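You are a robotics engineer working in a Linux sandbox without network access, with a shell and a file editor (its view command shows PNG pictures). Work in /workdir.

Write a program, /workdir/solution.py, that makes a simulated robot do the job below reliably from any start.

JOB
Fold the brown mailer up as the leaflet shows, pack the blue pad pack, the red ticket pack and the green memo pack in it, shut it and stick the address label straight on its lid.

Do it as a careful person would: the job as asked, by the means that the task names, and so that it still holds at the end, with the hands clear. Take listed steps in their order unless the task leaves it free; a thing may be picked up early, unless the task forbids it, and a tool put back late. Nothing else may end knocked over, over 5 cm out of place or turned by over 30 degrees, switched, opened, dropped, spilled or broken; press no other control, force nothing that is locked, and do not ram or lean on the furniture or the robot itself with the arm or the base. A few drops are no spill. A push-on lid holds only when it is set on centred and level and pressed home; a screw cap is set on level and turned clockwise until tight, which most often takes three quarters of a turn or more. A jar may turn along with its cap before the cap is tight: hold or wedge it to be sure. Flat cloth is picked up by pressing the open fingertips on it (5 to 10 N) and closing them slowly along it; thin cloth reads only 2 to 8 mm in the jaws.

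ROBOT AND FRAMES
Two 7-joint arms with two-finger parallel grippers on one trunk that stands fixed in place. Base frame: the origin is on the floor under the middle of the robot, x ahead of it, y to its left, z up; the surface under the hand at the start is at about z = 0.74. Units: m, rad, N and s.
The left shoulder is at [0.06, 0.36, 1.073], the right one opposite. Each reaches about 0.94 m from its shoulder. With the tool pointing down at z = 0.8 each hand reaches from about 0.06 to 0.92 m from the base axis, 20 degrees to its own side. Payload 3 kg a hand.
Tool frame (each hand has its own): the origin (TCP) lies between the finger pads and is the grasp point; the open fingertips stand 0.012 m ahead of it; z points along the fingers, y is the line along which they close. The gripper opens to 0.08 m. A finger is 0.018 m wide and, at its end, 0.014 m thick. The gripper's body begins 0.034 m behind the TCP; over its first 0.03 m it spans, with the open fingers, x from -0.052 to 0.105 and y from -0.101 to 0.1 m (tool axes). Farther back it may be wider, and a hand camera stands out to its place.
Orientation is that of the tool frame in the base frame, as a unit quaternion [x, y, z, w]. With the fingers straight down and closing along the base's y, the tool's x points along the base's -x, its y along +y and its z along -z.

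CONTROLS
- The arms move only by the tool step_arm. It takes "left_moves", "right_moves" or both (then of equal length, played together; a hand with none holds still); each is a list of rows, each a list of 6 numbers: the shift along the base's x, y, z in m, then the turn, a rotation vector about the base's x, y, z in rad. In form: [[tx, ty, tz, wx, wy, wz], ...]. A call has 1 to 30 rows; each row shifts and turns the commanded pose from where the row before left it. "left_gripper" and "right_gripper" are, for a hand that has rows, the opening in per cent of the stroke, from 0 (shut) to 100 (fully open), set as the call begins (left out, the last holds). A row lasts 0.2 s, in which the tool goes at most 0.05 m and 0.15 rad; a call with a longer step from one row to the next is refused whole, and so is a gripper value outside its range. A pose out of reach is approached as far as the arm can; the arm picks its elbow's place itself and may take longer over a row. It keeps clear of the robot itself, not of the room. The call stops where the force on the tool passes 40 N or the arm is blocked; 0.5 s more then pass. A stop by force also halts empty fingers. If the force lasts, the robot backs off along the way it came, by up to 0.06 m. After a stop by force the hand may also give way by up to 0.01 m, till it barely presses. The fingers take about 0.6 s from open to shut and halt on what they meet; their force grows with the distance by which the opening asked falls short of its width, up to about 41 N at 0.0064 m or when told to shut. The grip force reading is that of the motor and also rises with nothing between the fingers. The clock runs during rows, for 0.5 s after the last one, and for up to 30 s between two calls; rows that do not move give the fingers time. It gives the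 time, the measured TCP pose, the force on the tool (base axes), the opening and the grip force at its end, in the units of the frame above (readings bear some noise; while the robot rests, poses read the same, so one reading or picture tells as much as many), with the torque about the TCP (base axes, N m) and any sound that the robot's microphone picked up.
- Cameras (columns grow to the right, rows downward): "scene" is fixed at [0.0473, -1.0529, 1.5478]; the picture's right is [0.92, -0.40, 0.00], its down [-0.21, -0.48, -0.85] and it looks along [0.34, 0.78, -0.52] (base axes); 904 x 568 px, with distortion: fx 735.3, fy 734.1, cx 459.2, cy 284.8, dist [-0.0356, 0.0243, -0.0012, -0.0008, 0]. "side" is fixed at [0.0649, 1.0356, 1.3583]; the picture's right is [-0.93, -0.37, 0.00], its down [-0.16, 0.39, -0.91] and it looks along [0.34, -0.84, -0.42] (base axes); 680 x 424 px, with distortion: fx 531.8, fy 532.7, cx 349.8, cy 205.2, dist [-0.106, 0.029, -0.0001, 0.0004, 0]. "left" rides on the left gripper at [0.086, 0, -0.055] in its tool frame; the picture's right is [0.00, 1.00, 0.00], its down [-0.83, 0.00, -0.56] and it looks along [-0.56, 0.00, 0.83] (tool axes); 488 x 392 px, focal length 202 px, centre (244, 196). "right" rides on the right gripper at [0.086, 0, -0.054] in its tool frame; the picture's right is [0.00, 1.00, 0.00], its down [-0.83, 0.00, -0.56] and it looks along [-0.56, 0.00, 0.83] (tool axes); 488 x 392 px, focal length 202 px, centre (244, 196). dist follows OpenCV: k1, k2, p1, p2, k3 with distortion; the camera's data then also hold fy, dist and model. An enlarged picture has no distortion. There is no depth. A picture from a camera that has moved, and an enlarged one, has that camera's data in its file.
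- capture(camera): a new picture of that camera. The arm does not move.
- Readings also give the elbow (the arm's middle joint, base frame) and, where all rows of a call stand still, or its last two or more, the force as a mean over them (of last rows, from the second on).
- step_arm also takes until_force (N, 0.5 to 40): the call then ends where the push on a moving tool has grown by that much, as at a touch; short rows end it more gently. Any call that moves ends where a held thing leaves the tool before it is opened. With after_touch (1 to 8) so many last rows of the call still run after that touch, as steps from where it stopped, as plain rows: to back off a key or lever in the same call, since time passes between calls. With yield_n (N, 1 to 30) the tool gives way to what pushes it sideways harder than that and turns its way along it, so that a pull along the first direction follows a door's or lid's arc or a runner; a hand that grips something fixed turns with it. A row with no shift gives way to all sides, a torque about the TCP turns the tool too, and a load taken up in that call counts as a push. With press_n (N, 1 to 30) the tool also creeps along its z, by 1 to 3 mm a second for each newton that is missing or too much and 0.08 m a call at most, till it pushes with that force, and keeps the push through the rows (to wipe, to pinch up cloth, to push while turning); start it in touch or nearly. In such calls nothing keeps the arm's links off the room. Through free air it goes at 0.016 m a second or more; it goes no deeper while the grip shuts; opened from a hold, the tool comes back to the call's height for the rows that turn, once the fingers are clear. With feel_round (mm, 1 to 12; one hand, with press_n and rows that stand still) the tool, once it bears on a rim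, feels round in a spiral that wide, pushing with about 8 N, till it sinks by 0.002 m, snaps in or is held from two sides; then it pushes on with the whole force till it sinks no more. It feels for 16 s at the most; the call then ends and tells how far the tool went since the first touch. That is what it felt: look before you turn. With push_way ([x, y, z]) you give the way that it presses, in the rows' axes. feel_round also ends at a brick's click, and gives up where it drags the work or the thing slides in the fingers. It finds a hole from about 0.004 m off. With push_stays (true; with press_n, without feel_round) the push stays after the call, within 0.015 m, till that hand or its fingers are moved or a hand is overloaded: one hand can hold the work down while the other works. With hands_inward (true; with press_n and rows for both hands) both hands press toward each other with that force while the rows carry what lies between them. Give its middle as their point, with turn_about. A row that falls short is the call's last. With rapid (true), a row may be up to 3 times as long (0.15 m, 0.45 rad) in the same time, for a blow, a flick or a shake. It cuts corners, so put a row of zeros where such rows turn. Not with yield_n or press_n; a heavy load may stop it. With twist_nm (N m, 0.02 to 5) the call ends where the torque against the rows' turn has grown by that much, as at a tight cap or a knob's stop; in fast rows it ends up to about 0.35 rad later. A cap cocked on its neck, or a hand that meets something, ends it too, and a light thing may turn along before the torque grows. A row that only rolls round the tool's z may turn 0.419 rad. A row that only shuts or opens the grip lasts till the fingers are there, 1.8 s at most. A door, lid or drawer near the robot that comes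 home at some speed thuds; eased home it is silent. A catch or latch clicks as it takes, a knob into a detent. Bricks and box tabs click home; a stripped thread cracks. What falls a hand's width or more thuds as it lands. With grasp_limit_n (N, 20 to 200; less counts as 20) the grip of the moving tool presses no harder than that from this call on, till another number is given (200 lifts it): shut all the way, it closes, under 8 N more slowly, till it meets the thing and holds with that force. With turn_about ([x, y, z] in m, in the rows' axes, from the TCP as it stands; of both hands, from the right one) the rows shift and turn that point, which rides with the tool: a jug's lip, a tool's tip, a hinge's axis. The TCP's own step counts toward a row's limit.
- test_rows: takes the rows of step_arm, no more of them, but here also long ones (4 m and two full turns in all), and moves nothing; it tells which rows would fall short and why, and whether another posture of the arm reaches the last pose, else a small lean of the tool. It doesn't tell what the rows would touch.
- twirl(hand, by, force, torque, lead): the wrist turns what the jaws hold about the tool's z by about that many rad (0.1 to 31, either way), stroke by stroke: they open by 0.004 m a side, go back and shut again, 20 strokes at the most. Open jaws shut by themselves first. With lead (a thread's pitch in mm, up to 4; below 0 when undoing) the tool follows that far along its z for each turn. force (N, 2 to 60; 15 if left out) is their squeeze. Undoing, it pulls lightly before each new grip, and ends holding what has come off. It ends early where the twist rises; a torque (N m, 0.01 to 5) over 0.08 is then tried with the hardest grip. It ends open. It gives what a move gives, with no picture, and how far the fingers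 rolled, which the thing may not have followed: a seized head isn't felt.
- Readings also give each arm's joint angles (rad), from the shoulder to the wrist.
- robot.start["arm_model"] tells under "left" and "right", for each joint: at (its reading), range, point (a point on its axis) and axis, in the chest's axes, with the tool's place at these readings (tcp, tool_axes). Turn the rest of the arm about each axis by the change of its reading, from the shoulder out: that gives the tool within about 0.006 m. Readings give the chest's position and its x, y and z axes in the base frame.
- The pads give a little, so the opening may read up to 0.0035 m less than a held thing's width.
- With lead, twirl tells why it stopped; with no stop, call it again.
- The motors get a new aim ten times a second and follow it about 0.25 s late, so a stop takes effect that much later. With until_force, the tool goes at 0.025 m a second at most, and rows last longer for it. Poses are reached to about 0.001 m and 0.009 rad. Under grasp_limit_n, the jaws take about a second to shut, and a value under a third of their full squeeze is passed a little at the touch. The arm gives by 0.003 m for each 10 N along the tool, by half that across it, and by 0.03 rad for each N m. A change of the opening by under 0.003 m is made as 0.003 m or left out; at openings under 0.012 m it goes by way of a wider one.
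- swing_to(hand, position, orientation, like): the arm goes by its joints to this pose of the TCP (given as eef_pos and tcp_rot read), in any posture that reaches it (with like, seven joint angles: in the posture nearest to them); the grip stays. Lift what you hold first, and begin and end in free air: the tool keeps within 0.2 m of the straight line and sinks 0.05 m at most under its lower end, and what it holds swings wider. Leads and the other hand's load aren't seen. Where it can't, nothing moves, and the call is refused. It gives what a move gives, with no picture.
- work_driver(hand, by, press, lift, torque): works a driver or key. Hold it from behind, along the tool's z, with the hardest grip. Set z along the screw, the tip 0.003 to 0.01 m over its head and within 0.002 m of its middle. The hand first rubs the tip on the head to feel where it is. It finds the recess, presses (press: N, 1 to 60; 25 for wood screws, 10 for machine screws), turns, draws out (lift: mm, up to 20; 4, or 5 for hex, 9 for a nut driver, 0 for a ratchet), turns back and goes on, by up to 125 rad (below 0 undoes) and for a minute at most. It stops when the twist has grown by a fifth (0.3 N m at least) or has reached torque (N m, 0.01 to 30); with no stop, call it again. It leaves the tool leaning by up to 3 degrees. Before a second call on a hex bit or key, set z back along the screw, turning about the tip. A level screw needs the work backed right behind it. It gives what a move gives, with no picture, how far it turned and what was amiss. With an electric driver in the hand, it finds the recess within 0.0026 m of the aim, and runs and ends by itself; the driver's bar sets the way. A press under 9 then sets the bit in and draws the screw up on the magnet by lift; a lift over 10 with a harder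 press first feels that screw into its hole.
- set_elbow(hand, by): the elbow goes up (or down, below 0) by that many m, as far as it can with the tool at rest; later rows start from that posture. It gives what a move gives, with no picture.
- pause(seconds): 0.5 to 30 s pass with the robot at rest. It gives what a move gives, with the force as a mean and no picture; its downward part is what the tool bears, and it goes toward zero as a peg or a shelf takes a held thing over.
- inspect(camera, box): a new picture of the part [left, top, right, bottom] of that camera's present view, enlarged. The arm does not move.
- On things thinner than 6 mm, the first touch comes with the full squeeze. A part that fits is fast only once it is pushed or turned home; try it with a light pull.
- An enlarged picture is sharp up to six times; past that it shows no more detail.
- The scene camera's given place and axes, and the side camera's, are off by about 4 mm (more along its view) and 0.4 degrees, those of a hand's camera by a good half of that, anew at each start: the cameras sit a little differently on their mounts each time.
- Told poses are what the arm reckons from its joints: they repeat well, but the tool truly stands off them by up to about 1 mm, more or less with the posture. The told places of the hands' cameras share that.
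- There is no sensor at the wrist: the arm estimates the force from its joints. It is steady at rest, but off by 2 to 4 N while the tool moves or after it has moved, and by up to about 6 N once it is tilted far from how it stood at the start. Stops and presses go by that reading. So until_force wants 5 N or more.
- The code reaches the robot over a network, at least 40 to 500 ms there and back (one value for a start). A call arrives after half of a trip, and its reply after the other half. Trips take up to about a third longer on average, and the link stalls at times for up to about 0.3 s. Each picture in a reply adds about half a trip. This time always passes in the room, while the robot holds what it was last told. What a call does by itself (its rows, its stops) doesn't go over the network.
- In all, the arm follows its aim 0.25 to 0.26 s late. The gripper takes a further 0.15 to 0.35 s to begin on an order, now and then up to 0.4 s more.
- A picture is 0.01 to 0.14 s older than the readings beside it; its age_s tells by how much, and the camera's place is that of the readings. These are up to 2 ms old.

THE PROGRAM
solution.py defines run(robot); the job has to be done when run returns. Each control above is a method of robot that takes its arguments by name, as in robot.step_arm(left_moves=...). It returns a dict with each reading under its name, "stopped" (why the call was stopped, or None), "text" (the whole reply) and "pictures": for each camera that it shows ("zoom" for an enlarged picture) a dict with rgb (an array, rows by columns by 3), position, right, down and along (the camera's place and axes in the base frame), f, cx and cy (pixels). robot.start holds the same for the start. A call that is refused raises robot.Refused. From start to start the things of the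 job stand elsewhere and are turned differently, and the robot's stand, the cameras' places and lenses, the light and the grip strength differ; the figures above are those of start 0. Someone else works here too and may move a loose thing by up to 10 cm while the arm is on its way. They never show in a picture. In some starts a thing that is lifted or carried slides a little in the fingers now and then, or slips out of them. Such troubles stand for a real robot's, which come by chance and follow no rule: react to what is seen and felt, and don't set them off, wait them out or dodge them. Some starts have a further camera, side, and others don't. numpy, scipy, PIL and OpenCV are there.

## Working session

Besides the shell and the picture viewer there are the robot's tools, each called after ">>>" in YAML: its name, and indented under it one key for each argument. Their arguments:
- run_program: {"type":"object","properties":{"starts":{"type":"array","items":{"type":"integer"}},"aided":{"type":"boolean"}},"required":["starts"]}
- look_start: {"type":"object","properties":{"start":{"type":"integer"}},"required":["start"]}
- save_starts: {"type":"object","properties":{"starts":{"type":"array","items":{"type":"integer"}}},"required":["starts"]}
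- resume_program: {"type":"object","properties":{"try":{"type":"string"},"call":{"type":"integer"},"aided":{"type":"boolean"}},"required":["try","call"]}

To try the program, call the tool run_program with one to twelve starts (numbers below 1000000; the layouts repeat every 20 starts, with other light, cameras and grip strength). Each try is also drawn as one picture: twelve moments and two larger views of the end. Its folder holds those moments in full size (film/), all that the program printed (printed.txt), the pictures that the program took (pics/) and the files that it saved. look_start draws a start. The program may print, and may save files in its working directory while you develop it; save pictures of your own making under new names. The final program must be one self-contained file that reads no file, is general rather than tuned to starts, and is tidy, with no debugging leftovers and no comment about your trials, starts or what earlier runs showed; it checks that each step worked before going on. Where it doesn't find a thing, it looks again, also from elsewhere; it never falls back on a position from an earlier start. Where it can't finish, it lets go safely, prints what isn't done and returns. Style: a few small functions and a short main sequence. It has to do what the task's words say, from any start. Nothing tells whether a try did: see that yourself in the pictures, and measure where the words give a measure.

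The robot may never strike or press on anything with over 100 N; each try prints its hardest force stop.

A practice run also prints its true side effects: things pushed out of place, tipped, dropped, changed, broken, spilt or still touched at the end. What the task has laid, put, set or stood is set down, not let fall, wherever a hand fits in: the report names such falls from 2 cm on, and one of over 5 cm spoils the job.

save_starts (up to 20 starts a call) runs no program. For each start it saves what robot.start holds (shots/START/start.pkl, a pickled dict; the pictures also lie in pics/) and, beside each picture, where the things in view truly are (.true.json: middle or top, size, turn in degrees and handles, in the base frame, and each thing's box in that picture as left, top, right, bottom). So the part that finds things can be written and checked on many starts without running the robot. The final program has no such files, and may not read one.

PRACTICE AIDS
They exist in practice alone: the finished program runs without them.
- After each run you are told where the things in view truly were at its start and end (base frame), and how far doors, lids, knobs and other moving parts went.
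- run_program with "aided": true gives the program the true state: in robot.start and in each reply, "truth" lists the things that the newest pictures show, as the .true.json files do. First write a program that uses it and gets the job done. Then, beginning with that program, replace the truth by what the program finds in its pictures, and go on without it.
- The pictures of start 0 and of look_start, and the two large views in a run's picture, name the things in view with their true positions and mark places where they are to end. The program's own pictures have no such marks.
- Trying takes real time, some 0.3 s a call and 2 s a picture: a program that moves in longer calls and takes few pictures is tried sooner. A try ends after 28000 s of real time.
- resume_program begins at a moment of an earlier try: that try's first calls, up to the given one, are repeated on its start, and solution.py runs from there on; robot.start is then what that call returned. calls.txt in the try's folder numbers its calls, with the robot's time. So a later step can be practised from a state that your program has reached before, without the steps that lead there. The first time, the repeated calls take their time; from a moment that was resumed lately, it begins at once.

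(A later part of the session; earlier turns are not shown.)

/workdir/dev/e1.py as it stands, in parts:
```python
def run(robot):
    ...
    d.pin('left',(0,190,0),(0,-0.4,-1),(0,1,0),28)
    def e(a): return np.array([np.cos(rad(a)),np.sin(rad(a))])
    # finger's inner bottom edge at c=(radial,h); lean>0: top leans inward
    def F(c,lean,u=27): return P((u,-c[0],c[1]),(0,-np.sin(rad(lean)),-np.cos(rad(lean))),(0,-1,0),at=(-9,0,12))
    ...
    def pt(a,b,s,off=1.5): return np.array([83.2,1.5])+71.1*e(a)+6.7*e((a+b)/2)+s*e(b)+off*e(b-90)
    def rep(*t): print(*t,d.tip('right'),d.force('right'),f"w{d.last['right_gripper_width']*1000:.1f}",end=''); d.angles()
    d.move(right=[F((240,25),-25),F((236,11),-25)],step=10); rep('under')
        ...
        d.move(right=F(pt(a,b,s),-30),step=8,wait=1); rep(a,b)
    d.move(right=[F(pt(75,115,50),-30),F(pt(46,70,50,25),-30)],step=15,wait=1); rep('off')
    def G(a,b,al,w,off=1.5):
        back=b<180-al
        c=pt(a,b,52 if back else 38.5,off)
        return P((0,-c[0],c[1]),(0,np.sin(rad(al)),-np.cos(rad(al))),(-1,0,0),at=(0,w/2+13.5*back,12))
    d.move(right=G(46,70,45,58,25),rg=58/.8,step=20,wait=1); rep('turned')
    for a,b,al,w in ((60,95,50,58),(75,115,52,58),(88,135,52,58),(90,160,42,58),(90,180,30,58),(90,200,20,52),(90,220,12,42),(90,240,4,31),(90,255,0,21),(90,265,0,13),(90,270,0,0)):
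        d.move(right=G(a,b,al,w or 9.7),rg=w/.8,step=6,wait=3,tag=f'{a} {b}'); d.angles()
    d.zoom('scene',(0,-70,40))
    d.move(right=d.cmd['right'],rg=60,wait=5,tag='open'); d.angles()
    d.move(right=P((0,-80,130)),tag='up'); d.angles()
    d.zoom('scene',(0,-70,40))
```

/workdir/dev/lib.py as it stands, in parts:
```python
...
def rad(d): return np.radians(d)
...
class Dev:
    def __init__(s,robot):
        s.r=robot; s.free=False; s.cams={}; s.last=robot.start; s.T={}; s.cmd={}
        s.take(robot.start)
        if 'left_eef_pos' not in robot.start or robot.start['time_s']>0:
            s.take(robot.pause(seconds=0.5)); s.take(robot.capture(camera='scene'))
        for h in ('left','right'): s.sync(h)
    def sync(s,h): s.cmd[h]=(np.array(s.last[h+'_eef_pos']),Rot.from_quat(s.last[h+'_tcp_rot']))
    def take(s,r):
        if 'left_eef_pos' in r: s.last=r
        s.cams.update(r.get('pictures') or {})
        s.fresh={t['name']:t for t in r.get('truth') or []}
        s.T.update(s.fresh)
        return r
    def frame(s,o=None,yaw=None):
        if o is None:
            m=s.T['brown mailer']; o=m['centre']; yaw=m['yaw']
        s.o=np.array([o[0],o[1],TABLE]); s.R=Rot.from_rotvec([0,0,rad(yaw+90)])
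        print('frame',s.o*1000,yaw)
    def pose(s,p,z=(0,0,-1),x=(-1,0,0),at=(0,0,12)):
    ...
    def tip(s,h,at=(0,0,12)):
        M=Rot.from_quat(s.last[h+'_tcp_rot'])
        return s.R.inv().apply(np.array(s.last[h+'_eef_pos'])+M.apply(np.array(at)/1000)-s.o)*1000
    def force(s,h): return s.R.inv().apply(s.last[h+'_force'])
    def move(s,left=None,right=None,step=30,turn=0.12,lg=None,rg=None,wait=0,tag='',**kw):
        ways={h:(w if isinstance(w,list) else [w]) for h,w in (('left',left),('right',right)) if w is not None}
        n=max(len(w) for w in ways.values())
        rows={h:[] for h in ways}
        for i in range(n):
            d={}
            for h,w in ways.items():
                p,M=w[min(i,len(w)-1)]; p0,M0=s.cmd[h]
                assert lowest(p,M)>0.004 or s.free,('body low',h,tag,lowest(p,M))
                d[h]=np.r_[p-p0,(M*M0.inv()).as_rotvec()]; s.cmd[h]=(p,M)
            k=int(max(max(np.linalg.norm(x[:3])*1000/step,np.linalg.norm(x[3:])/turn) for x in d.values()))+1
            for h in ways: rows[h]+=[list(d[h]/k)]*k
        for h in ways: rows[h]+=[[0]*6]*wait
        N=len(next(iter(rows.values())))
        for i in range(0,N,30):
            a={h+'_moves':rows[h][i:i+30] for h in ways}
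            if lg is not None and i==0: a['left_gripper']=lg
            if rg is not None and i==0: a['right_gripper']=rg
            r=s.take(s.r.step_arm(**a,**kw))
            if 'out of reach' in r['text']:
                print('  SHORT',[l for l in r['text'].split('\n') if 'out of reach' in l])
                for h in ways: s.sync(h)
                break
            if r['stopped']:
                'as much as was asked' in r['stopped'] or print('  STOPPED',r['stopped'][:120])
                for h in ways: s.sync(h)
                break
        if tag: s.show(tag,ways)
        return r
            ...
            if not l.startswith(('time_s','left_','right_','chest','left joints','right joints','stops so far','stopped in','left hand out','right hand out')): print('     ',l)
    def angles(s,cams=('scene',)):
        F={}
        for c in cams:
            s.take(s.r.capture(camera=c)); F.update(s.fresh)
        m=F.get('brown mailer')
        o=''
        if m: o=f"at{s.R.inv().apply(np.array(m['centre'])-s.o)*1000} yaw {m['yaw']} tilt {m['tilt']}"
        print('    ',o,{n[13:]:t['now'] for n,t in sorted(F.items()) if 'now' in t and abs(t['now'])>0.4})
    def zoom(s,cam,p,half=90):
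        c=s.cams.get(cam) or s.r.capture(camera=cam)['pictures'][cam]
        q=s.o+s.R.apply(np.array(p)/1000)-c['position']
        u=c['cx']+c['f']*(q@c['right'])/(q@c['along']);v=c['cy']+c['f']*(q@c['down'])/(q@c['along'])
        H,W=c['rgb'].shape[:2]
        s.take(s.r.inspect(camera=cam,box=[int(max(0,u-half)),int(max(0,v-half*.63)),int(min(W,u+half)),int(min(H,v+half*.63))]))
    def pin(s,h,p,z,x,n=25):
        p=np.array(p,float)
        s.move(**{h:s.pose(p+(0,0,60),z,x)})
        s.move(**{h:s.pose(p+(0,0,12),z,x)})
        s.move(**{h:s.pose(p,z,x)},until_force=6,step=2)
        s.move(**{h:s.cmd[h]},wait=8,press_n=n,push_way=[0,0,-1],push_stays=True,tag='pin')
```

```bash
cd /workdir && sed -n 3,28p runs/016_start10/printed.txt | sed "s/at\[.*tilt 0//; s/'left [a-z ]*': [-0-9.]*,\? \?//g; s/right //g"
```

```text
under [  26.8 -244.1    6.9] [-1.2  1.9  0.3] w0.0      {'inner wall': 16.5}
0 12 [  25.8 -229.5    9. ] [-0.3  0.6  0.2] w0.0      {'inner wall': 16.8, 'wall top': 0.7}
15 35 [  26.5 -216.7   51.2] [-1.6  0.9  0. ] w0.0     at[0.7 1.2 5. ] yaw -105.0 tilt 2 {'inner wall': 24.6, 'outer wall': 7.1, 'wall top': 5.6}
30 55 [  26.1 -192.4   84. ] [-1.2 -0.3  1. ] w0.0     at[ 0.7  1.2 11. ] yaw -105.0 tilt 5 {'inner wall': 32.8, 'outer wall': 12.3, 'wall top': 10.1}
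45 75 [  26.8 -160.8  106.7] [-2.3 -1.6  0.4] w0.0     at[ 1.2  3.4 25. ] yaw -105.0 tilt 11 {'inner wall': 21.5, 'outer wall': 25.7, 'wall top': 5.4}
60 95 [  26.3 -124.9  116.6] [-0.7 -0.7 -0.8] w0.0     at[ 0.9  4.4 34. ] yaw -105.0 tilt 15 {'inner wall': 15.3, 'outer wall': 43.2, 'wall top': 1.8}
75 115 [ 26.4 -89.5 118.5] [ 2.  -1.4 -0.9] w0.0     at[ 1.2  3.4 27. ] yaw -105.0 tilt 12 {'inner wall': -7.7, 'outer wall': 76.5, 'wall top': -5.3}
90 135 [ 26.9 -54.9 110.5] [ 0.3 -1.2 -0.9] w0.0     at[ 1.2  3.4 27. ] yaw -105.0 tilt 12 {'inner wall': -28.0, 'outer wall': 103.8, 'wall top': -11.9}
92 160 [ 26.6 -38.7  91.5] [ 0.4 -1.9  1.6] w0.0     at[ 1.4  2.4 22. ] yaw -105.0 tilt 10 {'inner wall': -43.3, 'outer wall': 121.3, 'wall top': -11.9}
off [  26.3 -184.    92.7] [0.2 0.3 0.4] w0.0      {'inner wall': -14.5, 'outer wall': 58.2, 'wall top': 1.1}
turned [  -0.3 -208.1   69.2] [-0.1  0.9  0.9] w58.3      {'inner wall': -14.5, 'outer wall': 58.2, 'wall top': 1.1}
[53.3] 60 95: R tip[   0.3 -145.2   89.2] err[ 0.3 -0.7  0.2] 0.4d F[ 0.6  0.6 -0.1] w58.3
      {'inner wall': -14.6, 'outer wall': 79.7, 'wall top': 1.1}
[56.0] 75 115: R tip[   0.7 -107.3   92.1] err[ 0.6 -0.7  1. ] 0.1d F[ 1.   0.4 -0.1] w58.3
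      {'inner wall': -13.5, 'outer wall': 95.6, 'wall top': 1.6}
[58.5] 88 135: R tip[  0.6 -74.9  85.5] err[0.5 0.  1.3] 0.2d F[-0.3  0.1 -0.5] w58.3
      {'inner wall': -12.1, 'outer wall': 110.0, 'wall top': 2.4}
[60.3] 90 160: R tip[  1.4 -65.3  74.3] err[ 1.3 -0.1  1. ] 0.2d F[0.4 0.  0.3] w58.3
      {'inner wall': -12.0, 'outer wall': 119.5, 'wall top': 2.6}
[62.0] 90 180: R tip[  1.  -65.6  65.2] err[ 1.  -0.5  0.9] 0.2d F[-0.8 -0.2 -0.7] w58.3
      {'inner wall': -12.0, 'outer wall': 125.5, 'wall top': 2.6}
[63.6] 90 200: R tip[  1.  -65.   57.1] err[1.  0.5 1.3] 0.2d F[-0.9  0.2 -1. ] w52.2
      {'inner wall': -12.0, 'outer wall': 130.5, 'wall top': 2.6}
[65.3] 90 220: R tip[  1.2 -67.4  48.5] err[ 1.1 -0.2  1. ] 0.3d F[-1.   0.2 -0.7] w42.1
      {'inner wall': -9.6, 'outer wall': 133.9, 'wall top': 3.6}
[67.0] 90 240: R tip[  0.9 -71.7  41.9] err[ 0.9 -0.1  1.3] 0.3d F[-1.   0.3  0.3] w31.2
```

View /workdir/runs/016_start10/film.png

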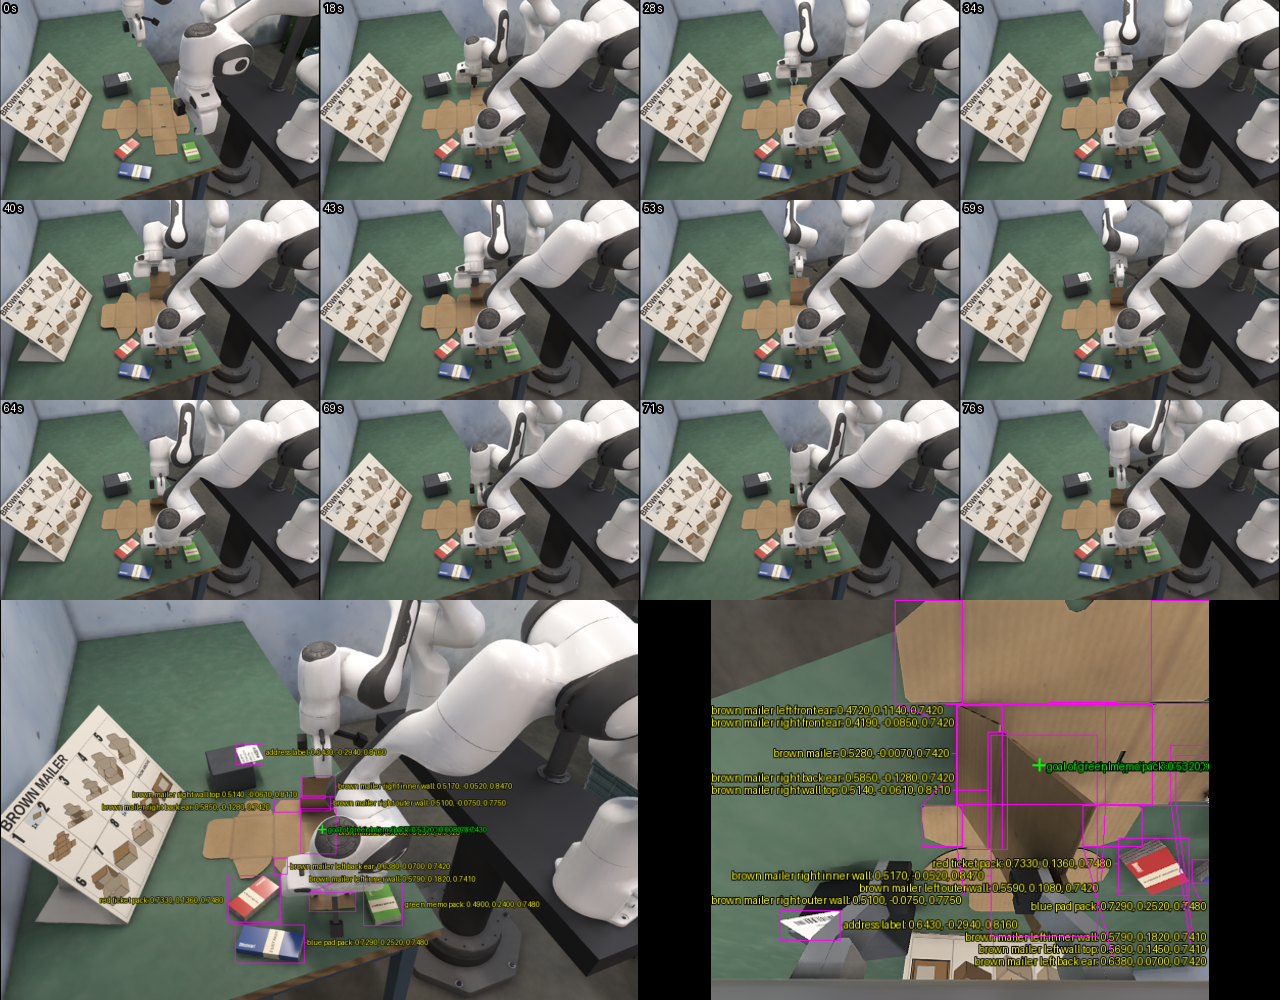

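```bash
cd /workdir
cat > dev/sim.py <<'EOF'
"""Own rough model of blank + two hands (mailer frame = world, table z=0.74)."""
import numpy as np, mujoco, cv2, sys
from scipy.spatial.transform import Rotation as Rot
from scipy.spatial import ConvexHull
T=0.74
def arcpts(c,r,a0,a1,n=5): return [(c[0]+r*np.cos(a),c[1]+r*np.sin(a)) for a in np.radians(np.linspace(a0,a1,n))]
def rect(u0,u1,v0,v1): return [(u0,v0),(u1,v0),(u1,v1),(u0,v1)]
# name: parent, hinge point, axis, crease length, outline
PAN={'base':(None,(0,0),None,0,rect(-51.6,51.6,-83.2,83.2)),
 'front wall':('base',(-51.6,0),(0,1),160,rect(-122.4,-51.6,-80,80)),
 'back wall':('base',(51.6,0),(0,-1),160,rect(51.6,122.5,-80,80)),
 'lid':('back wall',(122.5,0),(0,-1),144,rect(122.5,222.4,-72,72)),
 'tuck flap':('lid',(222.4,0),(0,-1),135,[(222.4,-67.5)]+arcpts((266.5,-47.5),20,-90,0,4)+arcpts((266.5,47.5),20,0,90,4)+[(222.4,67.5)])}
for n,s in (('left',1),('right',-1)):
    for w,t in (('front',-1),('back',1)):
        PAN[f'{n} {w} ear']=(w+' wall',(0,80*s),(s,0),64,[(t*(51.6+a),s*(80+b)) for a,b in ((3,0),(3,47),(52.7,47),(66.7,21),(68,0))])
    PAN[n+' lid wing']=('lid',(0,72*s),(s,0),90,[(u,s*v) for u,v in ((125,72),(127,88),(134,105),(149,123),(169,133.5),(194,133.5),(215,72))])
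    PAN[n+' outer wall']=('base',(0,83.2*s),(s,0),106,rect(-53,53,83.2*s,154.3*s))
    PAN[n+' wall top']=(n+' outer wall',(0,154.3*s),(s,0),100,rect(-49,49,154.3*s,161*s))
    PAN[n+' inner wall']=(n+' wall top',(0,161*s),(s,0),98,[(-49,161*s),(49,161*s),(45,230*s),(-45,230*s)])
def box(x0,x1,y0,y1,z0,z1): return [(x,y,z) for x in(x0,x1) for y in(y0,y1) for z in(z0,z1)]
def cyl(r,z0,z1): return [(r*np.cos(a),r*np.sin(a),z) for a in np.arange(12)*np.pi/6 for z in(z0,z1)]
HAND={'body':[(sx*a,sy*b,c) for sx in(-1,1) for sy in(-1,1) for a,b,c in((15,96,-34),(20,101,-42),(29,103,-100))],
 'box':box(-52,-28,-25,25,-84,-44),'cam':box(78,106,-14,14,-80,-47),'stalk':box(20,80,-6,6,-90,-72),'wrist':cyl(46,-160,-100),'link':cyl(60,-270,-160)}
FING={'shank':[(x,y,z) for x in(-9,9) for y,z in((4,-6),(13.5,-6),(24.5,-23),(12,-23))],'mount':box(-11,11,11,25,-36,-21)}
def vs(p): return ' '.join(f'{x/1000:.5f}' for q in p for x in q)
class Refused(Exception): pass
class Sim:
    Refused=Refused
    def __init__(s,mu=1.0,mut=0.5,muc=0.5,keep=0.58,angles={},shift=(0,0,0),packs=False):
        mesh=[];s.keep=keep
        def panel(n):
            par,hp,ax,L,out=PAN[n]; pp=PAN[par][1] if par else (0,0)
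            mesh.append(f'<mesh name="{n}" vertex="{vs([(u-hp[0],v-hp[1],z) for u,v in out for z in(-1.5,1.5)])}"/>')
            j=f'<joint name="{n}" axis="{ax[0]} {ax[1]} 0" stiffness="{1.75e-3*L}" damping="{4e-5*L}" armature="2e-4"/>' if par else '<joint type="free" armature="1e-4"/>'
            pos=f'{(hp[0]-pp[0])/1000} {(hp[1]-pp[1])/1000} 0' if par else f'{shift[0]/1000} {shift[1]/1000} {T+0.0015}" euler="0 0 {shift[2]}'
            return f'<body name="{n}" pos="{pos}">{j}<geom name="{n}" type="mesh" mesh="{n}" density="150" friction="{muc}"/>'+''.join(panel(c) for c in PAN if PAN[c][0]==n)+'</body>'
        blank=panel('base'); hands=''
        for k,p in HAND.items(): mesh.append(f'<mesh name="{k}" vertex="{vs(p)}"/>')
        for k,p in FING.items():
            for sg in(1,-1): mesh.append(f'<mesh name="{k}{sg}" vertex="{vs([(x,sg*y,z) for x,y,z in p])}"/>')
        for h,y in(('L',.22),('R',-.22)):
            hands+=f'<body name="{h}" pos="0 {y} 1.03" quat="0 0 1 0" gravcomp="1"><joint name="{h}" type="free"/><inertial pos="0 0 0" mass="2" diaginertia=".02 .02 .02"/>'
            hands+=''.join(f'<geom name="{h}.{k}" type="mesh" mesh="{k}" priority="1" friction="{mu*.7}"/>' for k in HAND)
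            for sg in(1,-1):
                c='+' if sg>0 else '-'
                hands+=f'<body name="{h}{c}" gravcomp="1"><joint name="{h}{c}" type="slide" axis="0 {sg} 0" range="0 .04" damping="150" armature="1"/><inertial pos="0 0 0" mass=".03" diaginertia="1e-5 1e-5 1e-5"/>'
                hands+=f'<geom name="{h}.tip{c}" type="box" size=".009 .00675 .009" pos="0 {sg*.00675} .003" priority="1" friction="{mu}"/>'
                hands+=''.join(f'<geom name="{h}.{k}{c}" type="mesh" mesh="{k}{sg}" priority="1" friction="{mu}"/>' for k in FING)+'</body>'
            hands+='</body>'
        ex=''.join(f'<exclude body1="{n} outer wall" body2="{n} inner wall"/>' for n in('left','right'))+'<exclude body1="L+" body2="L-"/><exclude body1="R+" body2="R-"/>'
        xml=f'''<mujoco><option timestep="0.001" integrator="implicitfast" cone="elliptic" impratio="20"><flag multiccd="enable"/></option>
<default><geom solref="0.003 1" solimp="0.99 0.999 0.0005"/></default><asset>{''.join(mesh)}</asset>
<worldbody><geom name="table" type="plane" size="1 1 .1" pos="0 0 {T}" friction="{mut}"/>{blank}{hands}</worldbody><contact>{ex}</contact>
<equality><joint joint1="L+" joint2="L-" solref=".003 1"/><joint joint1="R+" joint2="R-" solref=".003 1"/></equality>
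<actuator>{''.join(f'<position joint="{h}+" kp="25600" forcerange="-82 82"/>' for h in 'LR')}</actuator></mujoco>'''
        s.m=m=mujoco.MjModel.from_xml_string(xml); s.d=d=mujoco.MjData(m)
        s.names=[n for n in PAN if n!='base']; s.adr=np.array([m.joint(n).qposadr[0] for n in s.names])
        for h in 'LR':
            a=m.joint(h).dofadr[0]; m.dof_damping[a:a+3]=160; m.dof_damping[a+3:a+6]=1.6
            for c in '+-': d.joint(h+c).qpos=.04
        d.ctrl[:]=.04; s.goal=[.04,.04]
        for n,a in angles.items():
            for k in s.names:
                if k.endswith(n): d.joint(k).qpos=np.radians(a); m.qpos_spring[m.joint(k).qposadr[0]]=np.radians(a)
        mujoco.mj_forward(m,d)
        s.b=[m.body(h).id for h in 'LR']; s.cmd=[[d.xpos[b].copy(),d.xquat[b].copy()] for b in s.b]
        s.F=np.zeros((2,3)); s.touch={}; s.frames=[]; s.locked=set(); s.sound=[]
        s.faces={}
        for g in range(1,m.ngeom):
            if m.geom_type[g]==7: i=m.geom_dataid[g]; V=m.mesh_vert[m.mesh_vertadr[i]:][:m.mesh_vertnum[i]].astype(float)
            else: a=m.geom_size[g]; V=np.array(box(-a[0],a[0],-a[1],a[1],-a[2],a[2]))
            s.faces[g]=V
        s.start=s.reply()
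    def tick(s):
        m,d=s.m,s.d; e=np.zeros(3); w=np.zeros(3)
        for i,b in enumerate(s.b):
            s.F[i]=3000*(d.xpos[b]-s.cmd[i][0]); mujoco.mju_subQuat(e,s.cmd[i][1],d.xquat[b]); mujoco.mju_rotVecQuat(w,e,d.xquat[b])
            d.xfrc_applied[b,:3]=-s.F[i]; d.xfrc_applied[b,3:]=33*w
            d.ctrl[i]+=np.clip(s.goal[i]-d.ctrl[i],-.00027,.00027)
        q=d.qpos[s.adr]; r=m.qpos_spring[s.adr]; y=np.radians(12.5)+(1/s.keep-1)*abs(r)
        m.qpos_spring[s.adr]=r+0.1*(q-r-np.clip(q-r,-y,y))
        mujoco.mj_step(m,d,4)
    def log(s):
        f=np.zeros(6); now={}
        for i in range(s.d.ncon):
            c=s.d.contact[i]; a,b=sorted(s.m.geom(g).name for g in c.geom)
            if a[1]!='.' and b=='table': continue
            mujoco.mj_contactForce(s.m,s.d,i,f); now[a,b]=now.get((a,b),0)+f[0]
        for k,v in now.items():
            if v>0.3: s.touch[k]=max(s.touch.get(k,0),v)
    def contacts(s):
        t=s.touch; s.touch={}
        sh=lambda n:n.replace('left ','l').replace('right ','r').replace(' wall','').replace(' ','')
        return ' '.join(f'{sh(a)}>{sh(b)}:{v:.0f}' for (a,b),v in sorted(t.items()))
    def reply(s,stopped=None):
        d=s.d; r={'time_s':d.time,'stopped':stopped,'text':'\n'.join(s.sound),'pictures':{}}; s.sound=[]
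        for i,h in enumerate(('left','right')):
            r[h+'_eef_pos']=d.xpos[s.b[i]].copy(); r[h+'_tcp_rot']=d.xquat[s.b[i]][[1,2,3,0]].copy(); r[h+'_force']=s.F[i].copy()
            r[h+'_gripper_width']=2*d.joint('LR'[i]+'+').qpos[0]
        b=d.body('base'); R=b.xmat.reshape(3,3)
        r['truth']=[{'name':'brown mailer','centre':b.xpos.copy(),'yaw':round(np.degrees(np.arctan2(R[1,0],R[0,0]))-90,1),'tilt':round(np.degrees(np.arccos(min(1,R[2,2]))))}]
        r['truth']+=[{'name':'brown mailer '+n,'now':round(float(np.degrees(d.qpos[a])),1)} for n,a in zip(s.names,s.adr)]
        return r
    def capture(s,camera): return s.reply()
    inspect=lambda s,**k:s.reply()
    def pause(s,seconds):
        for k in range(int(seconds/.004)): s.tick()
        return s.reply()
    def step_arm(s,left_moves=None,right_moves=None,left_gripper=None,right_gripper=None,until_force=None,press_n=None,push_way=None,**kw):
        M=[left_moves,right_moves]; act=[i for i in(0,1) if M[i] is not None]; F0=s.F.copy()
        for i,g in enumerate((left_gripper,right_gripper)):
            if g is not None: s.goal[i]=g*.0004
        q=np.zeros(4); stop=None
        for k in range(len(M[act[0]])):
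            n=50 if not until_force else max(50,int(max(np.linalg.norm(M[i][k][:3]) for i in act)/.025/.004))
            dq={i:Rot.from_rotvec(np.array(M[i][k][3:])/n).as_quat()[[3,0,1,2]] for i in act}; dp={i:np.array(M[i][k][:3])/n for i in act}
            for j in range(n):
                for i in act:
                    s.cmd[i][0]+=dp[i]; mujoco.mju_mulQuat(q,dq[i],s.cmd[i][1]); s.cmd[i][1]=q.copy()
                    if press_n:
                        w=np.array(push_way,float) if push_way is not None else s.d.xmat[s.b[i]].reshape(3,3)[:,2]
                        s.cmd[i][0]+=w*np.clip((press_n+s.F[i]@w)*.001,-.016,.016)*.004
                    if until_force and np.linalg.norm(s.F[i]-F0[i]+160*dp[i]/.004)>until_force: stop='as much as was asked'
                    if np.linalg.norm(s.F[i]+160*dp[i]/.004)>40: stop='force over 40'
                s.tick()
                if j%10==0: s.log()
                if stop: break
            if stop:
                for i in act: s.cmd[i]=[s.d.xpos[s.b[i]].copy(),s.d.xquat[s.b[i]].copy()]
                break
        for k in range(75): s.tick()
        s.log()
        return s.reply(stop)
    def snap(s,label='',views=((0,0),),centre=(0,0,80),scale=0.8,size=(300,230)):
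        """views: (azimuth, elevation) of the look direction; azimuth 0 looks along +u, 90 along +v."""
        for az,el in views:
            az,el=np.radians([az,el]); f=np.array([np.cos(az)*np.cos(el),np.sin(az)*np.cos(el),-np.sin(el)]); r=np.array([np.sin(az),-np.cos(az),0]); dn=np.cross(f,r)
            W,H=size; im=np.full((H*2,W*2,3),255,np.uint8); items=[]
            for g,V in s.faces.items():
                P=(s.d.geom_xpos[g]+V@s.d.geom_xmat[g].reshape(3,3).T-[0,0,T])*1000-centre
                items.append((P.mean(0)@f,g,np.c_[P@r,P@dn]*scale*2+(W,H)))
            if el==0: cv2.line(im,(0,int(H+centre[2]*scale*2)),(2*W,int(H+centre[2]*scale*2)),(0,150,0),2)
            for z,g,p in sorted(items,key=lambda t:-t[0]):
                n=s.m.geom(g).name; c=(200,120,60) if n[:2]=='L.' else (80,80,220) if n[:2]=='R.' else (40,170,220) if 'ear' in n or 'wing' in n else (20,70,130)
                h=cv2.convexHull(p.astype(np.int32)); o=im.copy(); cv2.fillConvexPoly(o,h,c); im=cv2.addWeighted(im,.8,o,.2,0); cv2.polylines(im,[h],True,c,2)
            im=cv2.resize(im,(W,H),interpolation=cv2.INTER_AREA); cv2.putText(im,label,(3,12),0,.42,(0,0,0),1); cv2.rectangle(im,(0,0),(W-1,H-1),(0,0,0),1); s.frames.append(im)
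    def save(s,path='pics/sim.png',cols=4):
        if not s.frames: return
        F=s.frames+[s.frames[0]*0+255]*(-len(s.frames)%cols)
        cv2.imwrite(path,np.vstack([np.hstack(F[i:i+cols]) for i in range(0,len(F),cols)]))
if __name__=='__main__':
    import time; t=time.time()
    G={}; exec(open('dev/lib.py').read()+open(sys.argv[1]).read(),G)
    for kw in sys.argv[2:] or ['']:
        sim=Sim(**{**G.get('SIM',{}),**eval(f'dict({kw})')}); print('==',kw); G['run'](sim); sim.save()
    print('took',round(time.time()-t))
EOF
python - <<'EOF'
import re
s=open('/workdir/dev/lib.py').read()
a=s.index("    def angles("); b=s.index("    def zoom(")
s=s[:a]+'''    def angles(s,cams=('scene',),tag='',only=''):
        F={}
        for c in cams:
            s.take(s.r.capture(camera=c)); F.update(s.fresh)
        m=F.get('brown mailer')
        o=''
        if m:
            q=s.R.inv().apply(np.array(m['centre'])-s.o)*1000
            o=f"@{q[0]:.0f},{q[1]:.0f},{q[2]:.0f},{m['yaw']-s.yaw:.0f}d t{m['tilt']}"
        sh=lambda n:n[13:].replace('left ','l').replace('right ','r').replace(' wall','').replace('wall ','').replace('lid wing','wing').replace(' flap','').replace('front ear','fe').replace('back ear','be')
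        A=' '.join(f"{sh(n)}={t['now']:.0f}" for n,t in sorted(F.items()) if 'now' in t and abs(t['now'])>2.5 and (not only or sh(n) in only.split()))
        print(f' {tag}',o,A,'|',s.r.contacts() if s.sim else '')
        if s.sim and s.view: s.r.snap(tag,**s.view)
'''+s[b:]
s=s.replace("s.r=robot; s.free=False;","s.r=robot; s.sim=hasattr(robot,'snap'); s.view={}; s.free=False;")
s=s.replace("        print('frame',s.o*1000,yaw)","        s.yaw=yaw")
s=s.replace("    def zoom(s,cam,p,half=90):\n","    def zoom(s,cam,p,half=90):\n        if s.sim: return\n")
s+='''def e(a): return np.array([np.cos(rad(a)),np.sin(rad(a))])
'''
open('/workdir/dev/lib.py','w').write(s)
EOF
sed -i "s/    def rep(\*t).*/    d.view=dict(centre=(0,-110,80)); rep=lambda *t:d.angles(tag=str(t))/; s/,tag=f'{a} {b}'); d.angles()/); rep(a,b)/" dev/e1.py
python dev/sim.py dev/e1.py
```

```text
== 
[8.5] pin: L tip[ -0.1 190.    6.2] err[-0.1 -0.  -0.1] 0.2d F[-0.4 -0.1 27.8] w55.8
      
 ('under',) @-0,0,1,0d t0 rinner=15 | L.tip+>linner:21 L.tip->linner:24 R.tip+>rinner:6 R.tip+>table:7 R.tip->rinner:6 R.tip->table:7 table>tuckflap:0
 (0, 12) @-0,0,2,0d t0 rinner=17 | L.tip+>linner:21 L.tip->linner:23 R.tip+>rinner:3 R.tip->rinner:3
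 (15, 35) @-0,0,2,0d t0 rinner=24 router=9 rtop=9 | L.tip+>linner:20 L.tip->linner:22 R.tip+>rinner:1 R.tip->rinner:1
 (30, 55) @-0,0,4,0d t2 rinner=27 router=20 rtop=12 | L.tip+>linner:21 L.tip->linner:23 R.tip+>rinner:1 R.tip->rinner:1 table>tuckflap:0
 (45, 75) @-0,0,3,-0d t1 rinner=31 router=33 rtop=20 | L.tip+>linner:21 L.tip->linner:23 R.tip+>rinner:0 R.tip->rinner:1 table>tuckflap:0
 (60, 95) @-0,0,2,-0d t0 rinner=36 router=35 rtop=33 | L.tip+>linner:21 L.tip->linner:23 R.tip+>rinner:0 R.tip->rinner:1
 (75, 115) @-0,0,2,-0d t0 rinner=16 router=16 rtop=13 | L.tip+>linner:20 L.tip->linner:22 R.tip+>rinner:1 R.tip->rinner:1
 (90, 135) @-0,0,2,-0d t0 rinner=16 router=16 rtop=13 | L.tip+>linner:19 L.tip->linner:23 table>tuckflap:0
 (92, 160) @-0,0,2,-0d t0 rinner=16 router=16 rtop=13 | L.tip+>linner:19 L.tip->linner:23
 ('off',) @-0,0,2,-0d t0 rinner=16 router=16 rtop=13 | L.tip+>linner:20 L.tip->linner:23 table>tuckflap:0
 ('turned',) @-1,0,2,-0d t0 rinner=16 router=16 rtop=13 | L.tip+>linner:20 L.tip->linner:23 R.tip->rinner:2 table>tuckflap:0
 (60, 95) @-1,0,1,-0d t0 rinner=21 router=28 rtop=19 | L.tip+>linner:20 L.tip->linner:23 R.tip->rinner:2
 (75, 115) @-2,-0,1,-0d t0 rinner=40 router=34 rtop=58 | L.tip+>linner:20 L.tip->linner:23 R.tip->rinner:8
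 (88, 135) @-2,-0,2,-1d t0 rinner=61 router=30 rtop=80 | L.tip+>linner:21 L.tip->linner:22 R.tip->rinner:9 table>tuckflap:0
 (90, 160) @-2,-0,1,-1d t0 rinner=67 router=24 rtop=81 | L.tip+>linner:21 L.tip->linner:23 R.tip->rinner:4
 (90, 180) @-2,-0,2,-1d t0 rinner=68 router=15 rtop=80 | L.tip+>linner:21 L.tip->linner:23 R.tip->rinner:4 table>tuckflap:0
 (90, 200) @-2,-1,2,-1d t0 rinner=68 router=13 rtop=80 | L.tip+>linner:21 L.tip->linner:23 R.tip->rinner:4
 (90, 220) @-3,-1,2,-1d t0 rinner=72 router=15 rtop=80 | L.tip+>linner:21 L.tip->linner:23 R.tip->rinner:4
 (90, 240) @-3,-1,1,-1d t0 rinner=74 router=15 rtop=80 | L.tip+>linner:21 L.tip->linner:23 R.tip->rinner:3
 (90, 255) @-3,-1,2,-1d t0 rinner=76 router=15 rtop=81 | L.tip+>linner:21 L.tip->linner:23 R.tip->rinner:2
 (90, 265) @-3,-1,2,-1d t0 rinner=77 router=16 rtop=82 | L.tip+>linner:21 L.tip->linner:21 R.tip->rinner:3
 (90, 270) @-3,-1,1,-1d t0 rinner=77 router=20 rtop=82 | L.tip+>linner:20 L.tip->linner:23 R.tip+>rinner:3 R.tip->rinner:3
[60.8] open: R tip[ -0.3 -79.9  34.8] err[-0.3  0.   0.7] 0.1d F[-0.9  0.   2.1] w48.0
      
  @-3,-1,2,-1d t0 rinner=76 router=4 rtop=78 | L.tip+>linner:21 L.tip->linner:23 R.tip->rinner:5
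[61.9] up: R tip[ -0. -80. 130.] err[-0. -0.  0.] 0.0d F[ 0. -0.  0.] w48.0
      
  @-3,-1,2,-1d t0 rinner=39 router=17 rtop=43 | L.tip+>linner:20 L.tip->linner:23 R.tip->rinner:3
took 16
```

```bash
cd /workdir && cp dev/e1.py dev/e_roll1.py && cat > dev/e1.py <<'EOF'
def run(robot):
    d=Dev(robot); d.frame()
    P=d.pose
    d.move(left=P((0,200,200),x=(0,1,0)),right=P((-20,-250,200),x=(0,-1,0)),lg=70,rg=0)
    d.pin('left',(0,60,0),(0,-0.4,-1),(0,1,0),30)
    def F(u,r,h,lean): return P((u,-r,h),(0,-np.sin(rad(lean)),-np.cos(rad(lean))),(0,-1,0),at=(-9 if lean>0 else 9,0,12))
    def rep(t): print(t,d.tip('right'),d.force('right'))
    for lean in (0,-20):
        d.move(right=F(0,130,30,lean)); d.move(right=F(0,130,6,lean),step=6); rep('free')
        d.move(right=F(0,130,-1,lean),step=1,wait=2); rep('down')
        for r in (140,150,160,150,140,130):
            d.move(right=F(0,r,-1,lean),step=3); rep(r)
        d.move(right=F(0,130,30,lean))
    # x face along the edge
    d.move(right=F(20,240,30,2)); d.move(right=F(20,240,4,2),step=6); d.move(right=F(20,240,0.6,2),step=1); rep('down')
    d.move(right=F(20,226,0.6,2),step=3,wait=2); rep('in')
    for u in (28,36,28,20):
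        d.move(right=F(u,226,0.6,2),step=3); rep(u)
    d.angles()
    d.move(right=F(20,240,0.6,2)); d.move(right=F(20,240,30,2))
    # drag the blank with the left hand
    d.move(left=P((0,60,20),(0,-0.4,-1),(0,1,0)),step=6); print(d.force('left'))
    d.move(left=P((0,60,1),(0,-0.4,-1),(0,1,0)),step=1,wait=2); print(d.force('left'))
    for u in (-10,-20,-10,0):
        d.move(left=P((u,60,1),(0,-0.4,-1),(0,1,0)),step=3); print(u,d.force('left'),end=''); d.angles()
EOF
cat dev/lib.py dev/e1.py > solution.py
```

```text
(no output)
```

>>> run_program:
  starts: [10]
  aided: true

```text
start 10: the program crashed; ended at 53 s after 35 calls; force stops 1, the hardest at 73 N; side effects: mailer is still touched; picture: runs/017_start10/film.png
truly, at the start (base frame, m): brown mailer middle [0.527, -0.008, 0.741], turned -105.0 degrees; blue pad pack middle [0.729, 0.252, 0.748], turned 151.0 degrees; brown mailer inside top [0.531, -0.009, 0.743], turned -105.0 degrees; red ticket pack middle [0.733, 0.136, 0.748], turned 30.0 degrees; green memo pack middle [0.49, 0.24, 0.748], turned 83.0 degrees; address label middle [0.643, -0.294, 0.816], turned -89.0 degrees; brown mailer left inner wall middle [0.577, 0.181, 0.741], turned to -0.0 degrees (shut 90.0, open 0.0); brown mailer left wall top middle [0.567, 0.144, 0.741], turned to -0.0 degrees (shut 90.0, open 0.0); label feeder middle [0.696, -0.293, 0.777], turned -89.0 degrees; brown mailer right back ear middle [0.583, -0.13, 0.741], turned to 0.0 degrees (shut 90.0, open 0.0); brown mailer right lid wing middle [0.667, -0.147, 0.741], turned to 0.0 degrees (shut 90.0, open 0.0); brown mailer right wall top middle [0.486, -0.161, 0.741], turned to -0.0 degrees (shut 90.0, open 0.0); brown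 mailer left outer wall middle [0.557, 0.107, 0.741], turned to -0.0 degrees (shut 90.0, open 0.0); brown mailer right inner wall middle [0.477, -0.198, 0.741], turned to -0.0 degrees (shut 90.0, open 0.0); brown mailer right outer wall middle [0.496, -0.123, 0.741], turned to -0.0 degrees (shut 90.0, open 0.0); brown mailer left front ear middle [0.47, 0.113, 0.741], turned to -0.0 degrees (shut 90.0, open 0.0)
truly, at the end (base frame, m): brown mailer middle [0.532, 0.002, 0.741], turned -105.0 degrees; blue pad pack middle [0.729, 0.252, 0.748], turned 151.0 degrees; brown mailer inside top [0.535, 0.001, 0.743], turned -105.0 degrees; red ticket pack middle [0.733, 0.136, 0.748], turned 30.0 degrees; green memo pack middle [0.49, 0.24, 0.748], turned 83.0 degrees; address label middle [0.643, -0.294, 0.816], turned -89.0 degrees; brown mailer right inner wall middle [0.482, -0.187, 0.742], turned to -0.0 degrees (shut 90.0, open 0.0); brown mailer left outer wall middle [0.562, 0.117, 0.741], turned to 0.0 degrees (shut 90.0, open 0.0); brown mailer right wall top middle [0.492, -0.15, 0.742], turned to 0.9 degrees (shut 90.0, open 0.0); brown mailer left back ear middle [0.64, 0.08, 0.742], turned to 0.0 degrees (shut 90.0, open 0.0); brown mailer left front ear middle [0.475, 0.123, 0.742], turned to 0.0 degrees (shut 90.0, open 0.0); brown mailer back wall middle [0.616, -0.02, 0.741], turned to -0.0 degrees (shut 90.0, open 0.0); brown mailer front wall middle [0.448, 0.024, 0.742], turned to 0.0 degrees (shut 90.0, open 0.0); brown mailer left wall top middle [0.572, 0.155, 0.741], turned to 0.0 degrees (shut 90.0, open 0.0); brown mailer right outer wall middle [0.501, -0.113, 0.741], turned to -0.0 degrees (shut 90.0, open 0.0); brown mailer left inner wall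 middle [0.581, 0.192, 0.741], turned to -0.0 degrees (shut 90.0, open 0.0)
truly, parts that move: brown mailer left inner wall turns from 90 (shut) to 0 (open) degrees: -0 at the start, -0 to -0 on the way, -0 at the end; brown mailer left wall top turns from 90 (shut) to 0 (open) degrees: -0 at the start, -0 to -0 on the way, 0 at the end; brown mailer right back ear turns from 90 (shut) to 0 (open) degrees: 0 at the start, 0 to 0 on the way, 0 at the end; brown mailer right lid wing turns from 90 (shut) to 0 (open) degrees: 0 at the start, 0 to 0 on the way, 0 at the end; brown mailer right wall top turns from 90 (shut) to 0 (open) degrees: -0 at the start, -0 to 0.9 on the way, 0.9 at the end; brown mailer left outer wall turns from 90 (shut) to 0 (open) degrees: -0 at the start, -0 to -0 on the way, 0 at the end; brown mailer right inner wall turns from 90 (shut) to 0 (open) degrees: -0 at the start, -0 to -0 on the way, -0 at the end; brown mailer right outer wall turns from 90 (shut) to 0 (open) degrees: -0 at the start, -0 to -0 on the way, -0 at the end
[10.7] pin: L tip[ 0.5 59.8  6.2] err[ 0.2 -0.  -0.5] 0.3d F[-7.   0.8 29.6] w56.4
free [   0.2 -120.1    6.7] [-1.8  1.9  0.4]
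down [   0.2 -120.3    3.3] [-2.8  0.2 10.1]
140 [   0.9 -126.7    3.4] [-2.4  8.4  7.5]
150 [   1.  -137.2    3.3] [-1.6  8.6  7.7]
160 [   1.  -147.1    3.3] [-2.1  7.4  7.4]
150 [   1.3 -143.2    3.3] [-2.2 -8.4 12.2]
140 [   1.3 -133.2    3.5] [-1.8 -7.8  9.3]
130 [   1.4 -123.2    3.5] [-1.2 -8.5 12. ]
free [  -0.  -120.9   10.1] [-0.2  1.1 -0.3]
down [   0.3 -121.3    6.1] [-1.2 -3.3  9.8]
140 [   0.4 -127.7    6.4] [0.9 7.3 8.9]
150 [   0.3 -137.1    6.4] [-1.   7.8  8.8]
160 [   0.2 -146.9    6. ] [-1.   7.9  8.1]
150 [   0.5 -146.2    5.6] [ -3.6 -14.3  10.8]
  STOPPED stopped in row 3 (right hand): the force on the tool passed its limit at 73 N (the readings are from after the stop); th
140 [   1.4 -138.6    6.4] [-2.3  1.5 -1.2]
130 [   1.9 -124.5    6.2] [-1.3 -8.5 13.2]
down [  20.4 -249.4    0.7] [-1.9 -0.3  1.5]
in [  20.5 -235.9    0.5] [-1.2  0.6  1.7]
28 [  28.7 -235.7    0.9] [-1.7  0.5  0.5]
36 [  36.2 -235.7    0.7] [-2.1  0.7  0.2]
28 [  28.3 -235.4    0.6] [-1.6  0.5  1.3]
20 [  19.7 -235.8    0.7] [-1.1  1.   1.1]
Traceback (most recent call last):
  File "solution.py", line 121, in run
    d.angles()
    ~~~~~~~~^^
  File "solution.py", line 87, in angles
    print(f' {tag}',o,A,'|',s.r.contacts() if s.sim else '')
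                            ~~~~~~~~~~~~^^
Refused: no such method
```

```bash
cd /workdir
sed -i "s/s.sim=hasattr(robot,'snap')/s.sim=type(robot).__name__=='Sim'/" dev/lib.py
cat > dev/e1.py <<'EOF'
def run(robot):
    d=Dev(robot); d.frame()
    P=d.pose
    d.move(left=P((0,200,200),x=(0,1,0)),right=P((-20,-250,200),x=(0,-1,0)),lg=70,rg=0)
    d.pin('left',(0,60,0),(0,-0.4,-1),(0,1,0),30)
    def F(u,r,h,lean): return P((u,-r,h),(0,-np.sin(rad(lean)),-np.cos(rad(lean))),(0,-1,0),at=(-9,0,12))
    def rep(t): print(t,d.tip('right'),d.force('right'))
    d.move(right=F(20,240,30,2)); d.move(right=F(20,240,4,2),step=6); d.move(right=F(20,240,0.4,2),step=1); rep('down')
    d.move(right=F(20,225,0.4,2),step=3,wait=2); rep('in')
    for u in (29,38,29,20):
        d.move(right=F(u,225,0.4,2),step=3); rep(u)
    d.angles()
    d.move(right=F(20,240,0.6,2)); d.move(right=F(20,240,30,2))
    # drag the blank with the left hand
    d.move(left=P((0,60,20),(0,-0.4,-1),(0,1,0)),step=6); print(d.force('left'))
    d.move(left=P((0,60,1),(0,-0.4,-1),(0,1,0)),step=1,wait=2); print(d.force('left'))
    for u in (-10,-20,-10,0):
        d.move(left=P((u,60,1),(0,-0.4,-1),(0,1,0)),step=3); print(u,d.force('left'),end=''); d.angles()
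EOF
cat dev/lib.py dev/e1.py > solution.py
```

```text
(no output)
```

>>> run_program:
  starts: [10]
  aided: true

```text
start 10: the program ran to its end; ended at 35 s after 26 calls; force stops 2, the hardest at 40 N; side effects: mailer is still touched; picture: runs/018_start10/film.png
truly, at the start (base frame, m): brown mailer middle [0.527, -0.008, 0.741], turned -105.0 degrees; blue pad pack middle [0.729, 0.252, 0.748], turned 151.0 degrees; brown mailer inside top [0.531, -0.009, 0.743], turned -105.0 degrees; red ticket pack middle [0.733, 0.136, 0.748], turned 30.0 degrees; green memo pack middle [0.49, 0.24, 0.748], turned 83.0 degrees; address label middle [0.643, -0.294, 0.816], turned -89.0 degrees; brown mailer left inner wall middle [0.577, 0.181, 0.741], turned to -0.0 degrees (shut 90.0, open 0.0); brown mailer left wall top middle [0.567, 0.144, 0.741], turned to -0.0 degrees (shut 90.0, open 0.0); label feeder middle [0.696, -0.293, 0.777], turned -89.0 degrees; brown mailer right back ear middle [0.583, -0.13, 0.741], turned to 0.0 degrees (shut 90.0, open 0.0); brown mailer right lid wing middle [0.667, -0.147, 0.741], turned to 0.0 degrees (shut 90.0, open 0.0); brown mailer right wall top middle [0.486, -0.161, 0.741], turned to -0.0 degrees (shut 90.0, open 0.0); brown mailer left outer wall middle [0.557, 0.107, 0.741], turned to -0.0 degrees (shut 90.0, open 0.0); brown mailer right inner wall middle [0.477, -0.198, 0.741], turned to -0.0 degrees (shut 90.0, open 0.0); brown mailer right outer wall middle [0.496, -0.123, 0.741], turned to -0.0 degrees (shut 90.0, open 0.0); brown mailer left front ear middle [0.47, 0.113, 0.741], turned to -0.0 degrees (shut 90.0, open 0.0)
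truly, at the end (base frame, m): brown mailer middle [0.532, -0.001, 0.741], turned -104.0 degrees; blue pad pack middle [0.729, 0.252, 0.748], turned 151.0 degrees; brown mailer inside top [0.536, -0.002, 0.743], turned -104.0 degrees; red ticket pack middle [0.733, 0.136, 0.748], turned 30.0 degrees; green memo pack middle [0.49, 0.24, 0.748], turned 83.0 degrees; address label middle [0.643, -0.294, 0.816], turned -89.0 degrees; brown mailer left outer wall middle [0.561, 0.115, 0.742], turned to 0.0 degrees (shut 90.0, open 0.0); brown mailer right inner wall middle [0.485, -0.191, 0.742], turned to -0.0 degrees (shut 90.0, open 0.0); brown mailer left back ear middle [0.64, 0.078, 0.742], turned to 0.0 degrees (shut 90.0, open 0.0); brown mailer left front ear middle [0.474, 0.12, 0.742], turned to 0.0 degrees (shut 90.0, open 0.0); brown mailer left wall top middle [0.571, 0.152, 0.742], turned to 0.0 degrees (shut 90.0, open 0.0); brown mailer front wall middle [0.448, 0.02, 0.742], turned to 0.0 degrees (shut 90.0, open 0.0); brown mailer back wall middle [0.617, -0.022, 0.741], turned to 0.0 degrees (shut 90.0, open 0.0); brown mailer right wall top middle [0.494, -0.154, 0.742], turned to 0.0 degrees (shut 90.0, open 0.0); brown mailer left inner wall middle [0.58, 0.189, 0.742], turned to -0.0 degrees (shut 90.0, open 0.0); brown mailer right outer wall middle [0.504, -0.116, 0.742], turned to 0.0 degrees (shut 90.0, open 0.0)
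truly, parts that move: brown mailer left inner wall turns from 90 (shut) to 0 (open) degrees: -0 at the start, -0 to -0 on the way, -0 at the end; brown mailer left wall top turns from 90 (shut) to 0 (open) degrees: -0 at the start, -0 to -0 on the way, 0 at the end; brown mailer right back ear turns from 90 (shut) to 0 (open) degrees: 0 at the start, 0 to 0 on the way, 0 at the end; brown mailer right lid wing turns from 90 (shut) to 0 (open) degrees: 0 at the start, 0 to 0 on the way, 0 at the end; brown mailer right wall top turns from 90 (shut) to 0 (open) degrees: -0 at the start, -0 to -0 on the way, 0 at the end; brown mailer left outer wall turns from 90 (shut) to 0 (open) degrees: -0 at the start, -0 to -0 on the way, 0 at the end; brown mailer right inner wall turns from 90 (shut) to 0 (open) degrees: -0 at the start, -0 to -0 on the way, -0 at the end; brown mailer right outer wall turns from 90 (shut) to 0 (open) degrees: -0 at the start, -0 to 0.1 on the way, 0 at the end
[10.7] pin: L tip[ 0.5 59.8  6.2] err[ 0.2 -0.  -0.5] 0.3d F[-7.   0.8 29.6] w56.4
down [  19.8 -248.3    1.4] [-1.2  1.2  2.1]
in [  20.  -239.1    0.7] [  1.3 -15.5   3.5]
  STOPPED stopped in row 3 (right hand): the force on the tool passed its limit at 40 N (the readings are from after the stop); th
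29 [  24.  -238.4    1. ] [-0.5  0.7  0.8]
  STOPPED stopped in row 4 (right hand): the force on the tool passed its limit at 40 N (the readings are from after the stop); th
38 [  28.7 -237.     0.8] [-0.7  1.5  1.8]
29 [  29.  -233.8    0.9] [-1.   0.3  1.4]
20 [  19.8 -234.1    0.9] [-0.5  1.5  1.4]
  @3,8,2,1d t0  | 
[ 0.3 -1.  -0.2]
[-4.6  0.9 14.1]
-10 [ 4.3 -0.7 12.9]  @-1,9,1,1d t0  | 
-20 [ 5.9  1.1 13.7]  @-9,9,1,1d t0  | 
-10 [-9.1  1.7 19.5]  @-5,9,1,1d t0  | 
0 [-8.1  0.  16.1]  @3,8,1,1d t0  |
```

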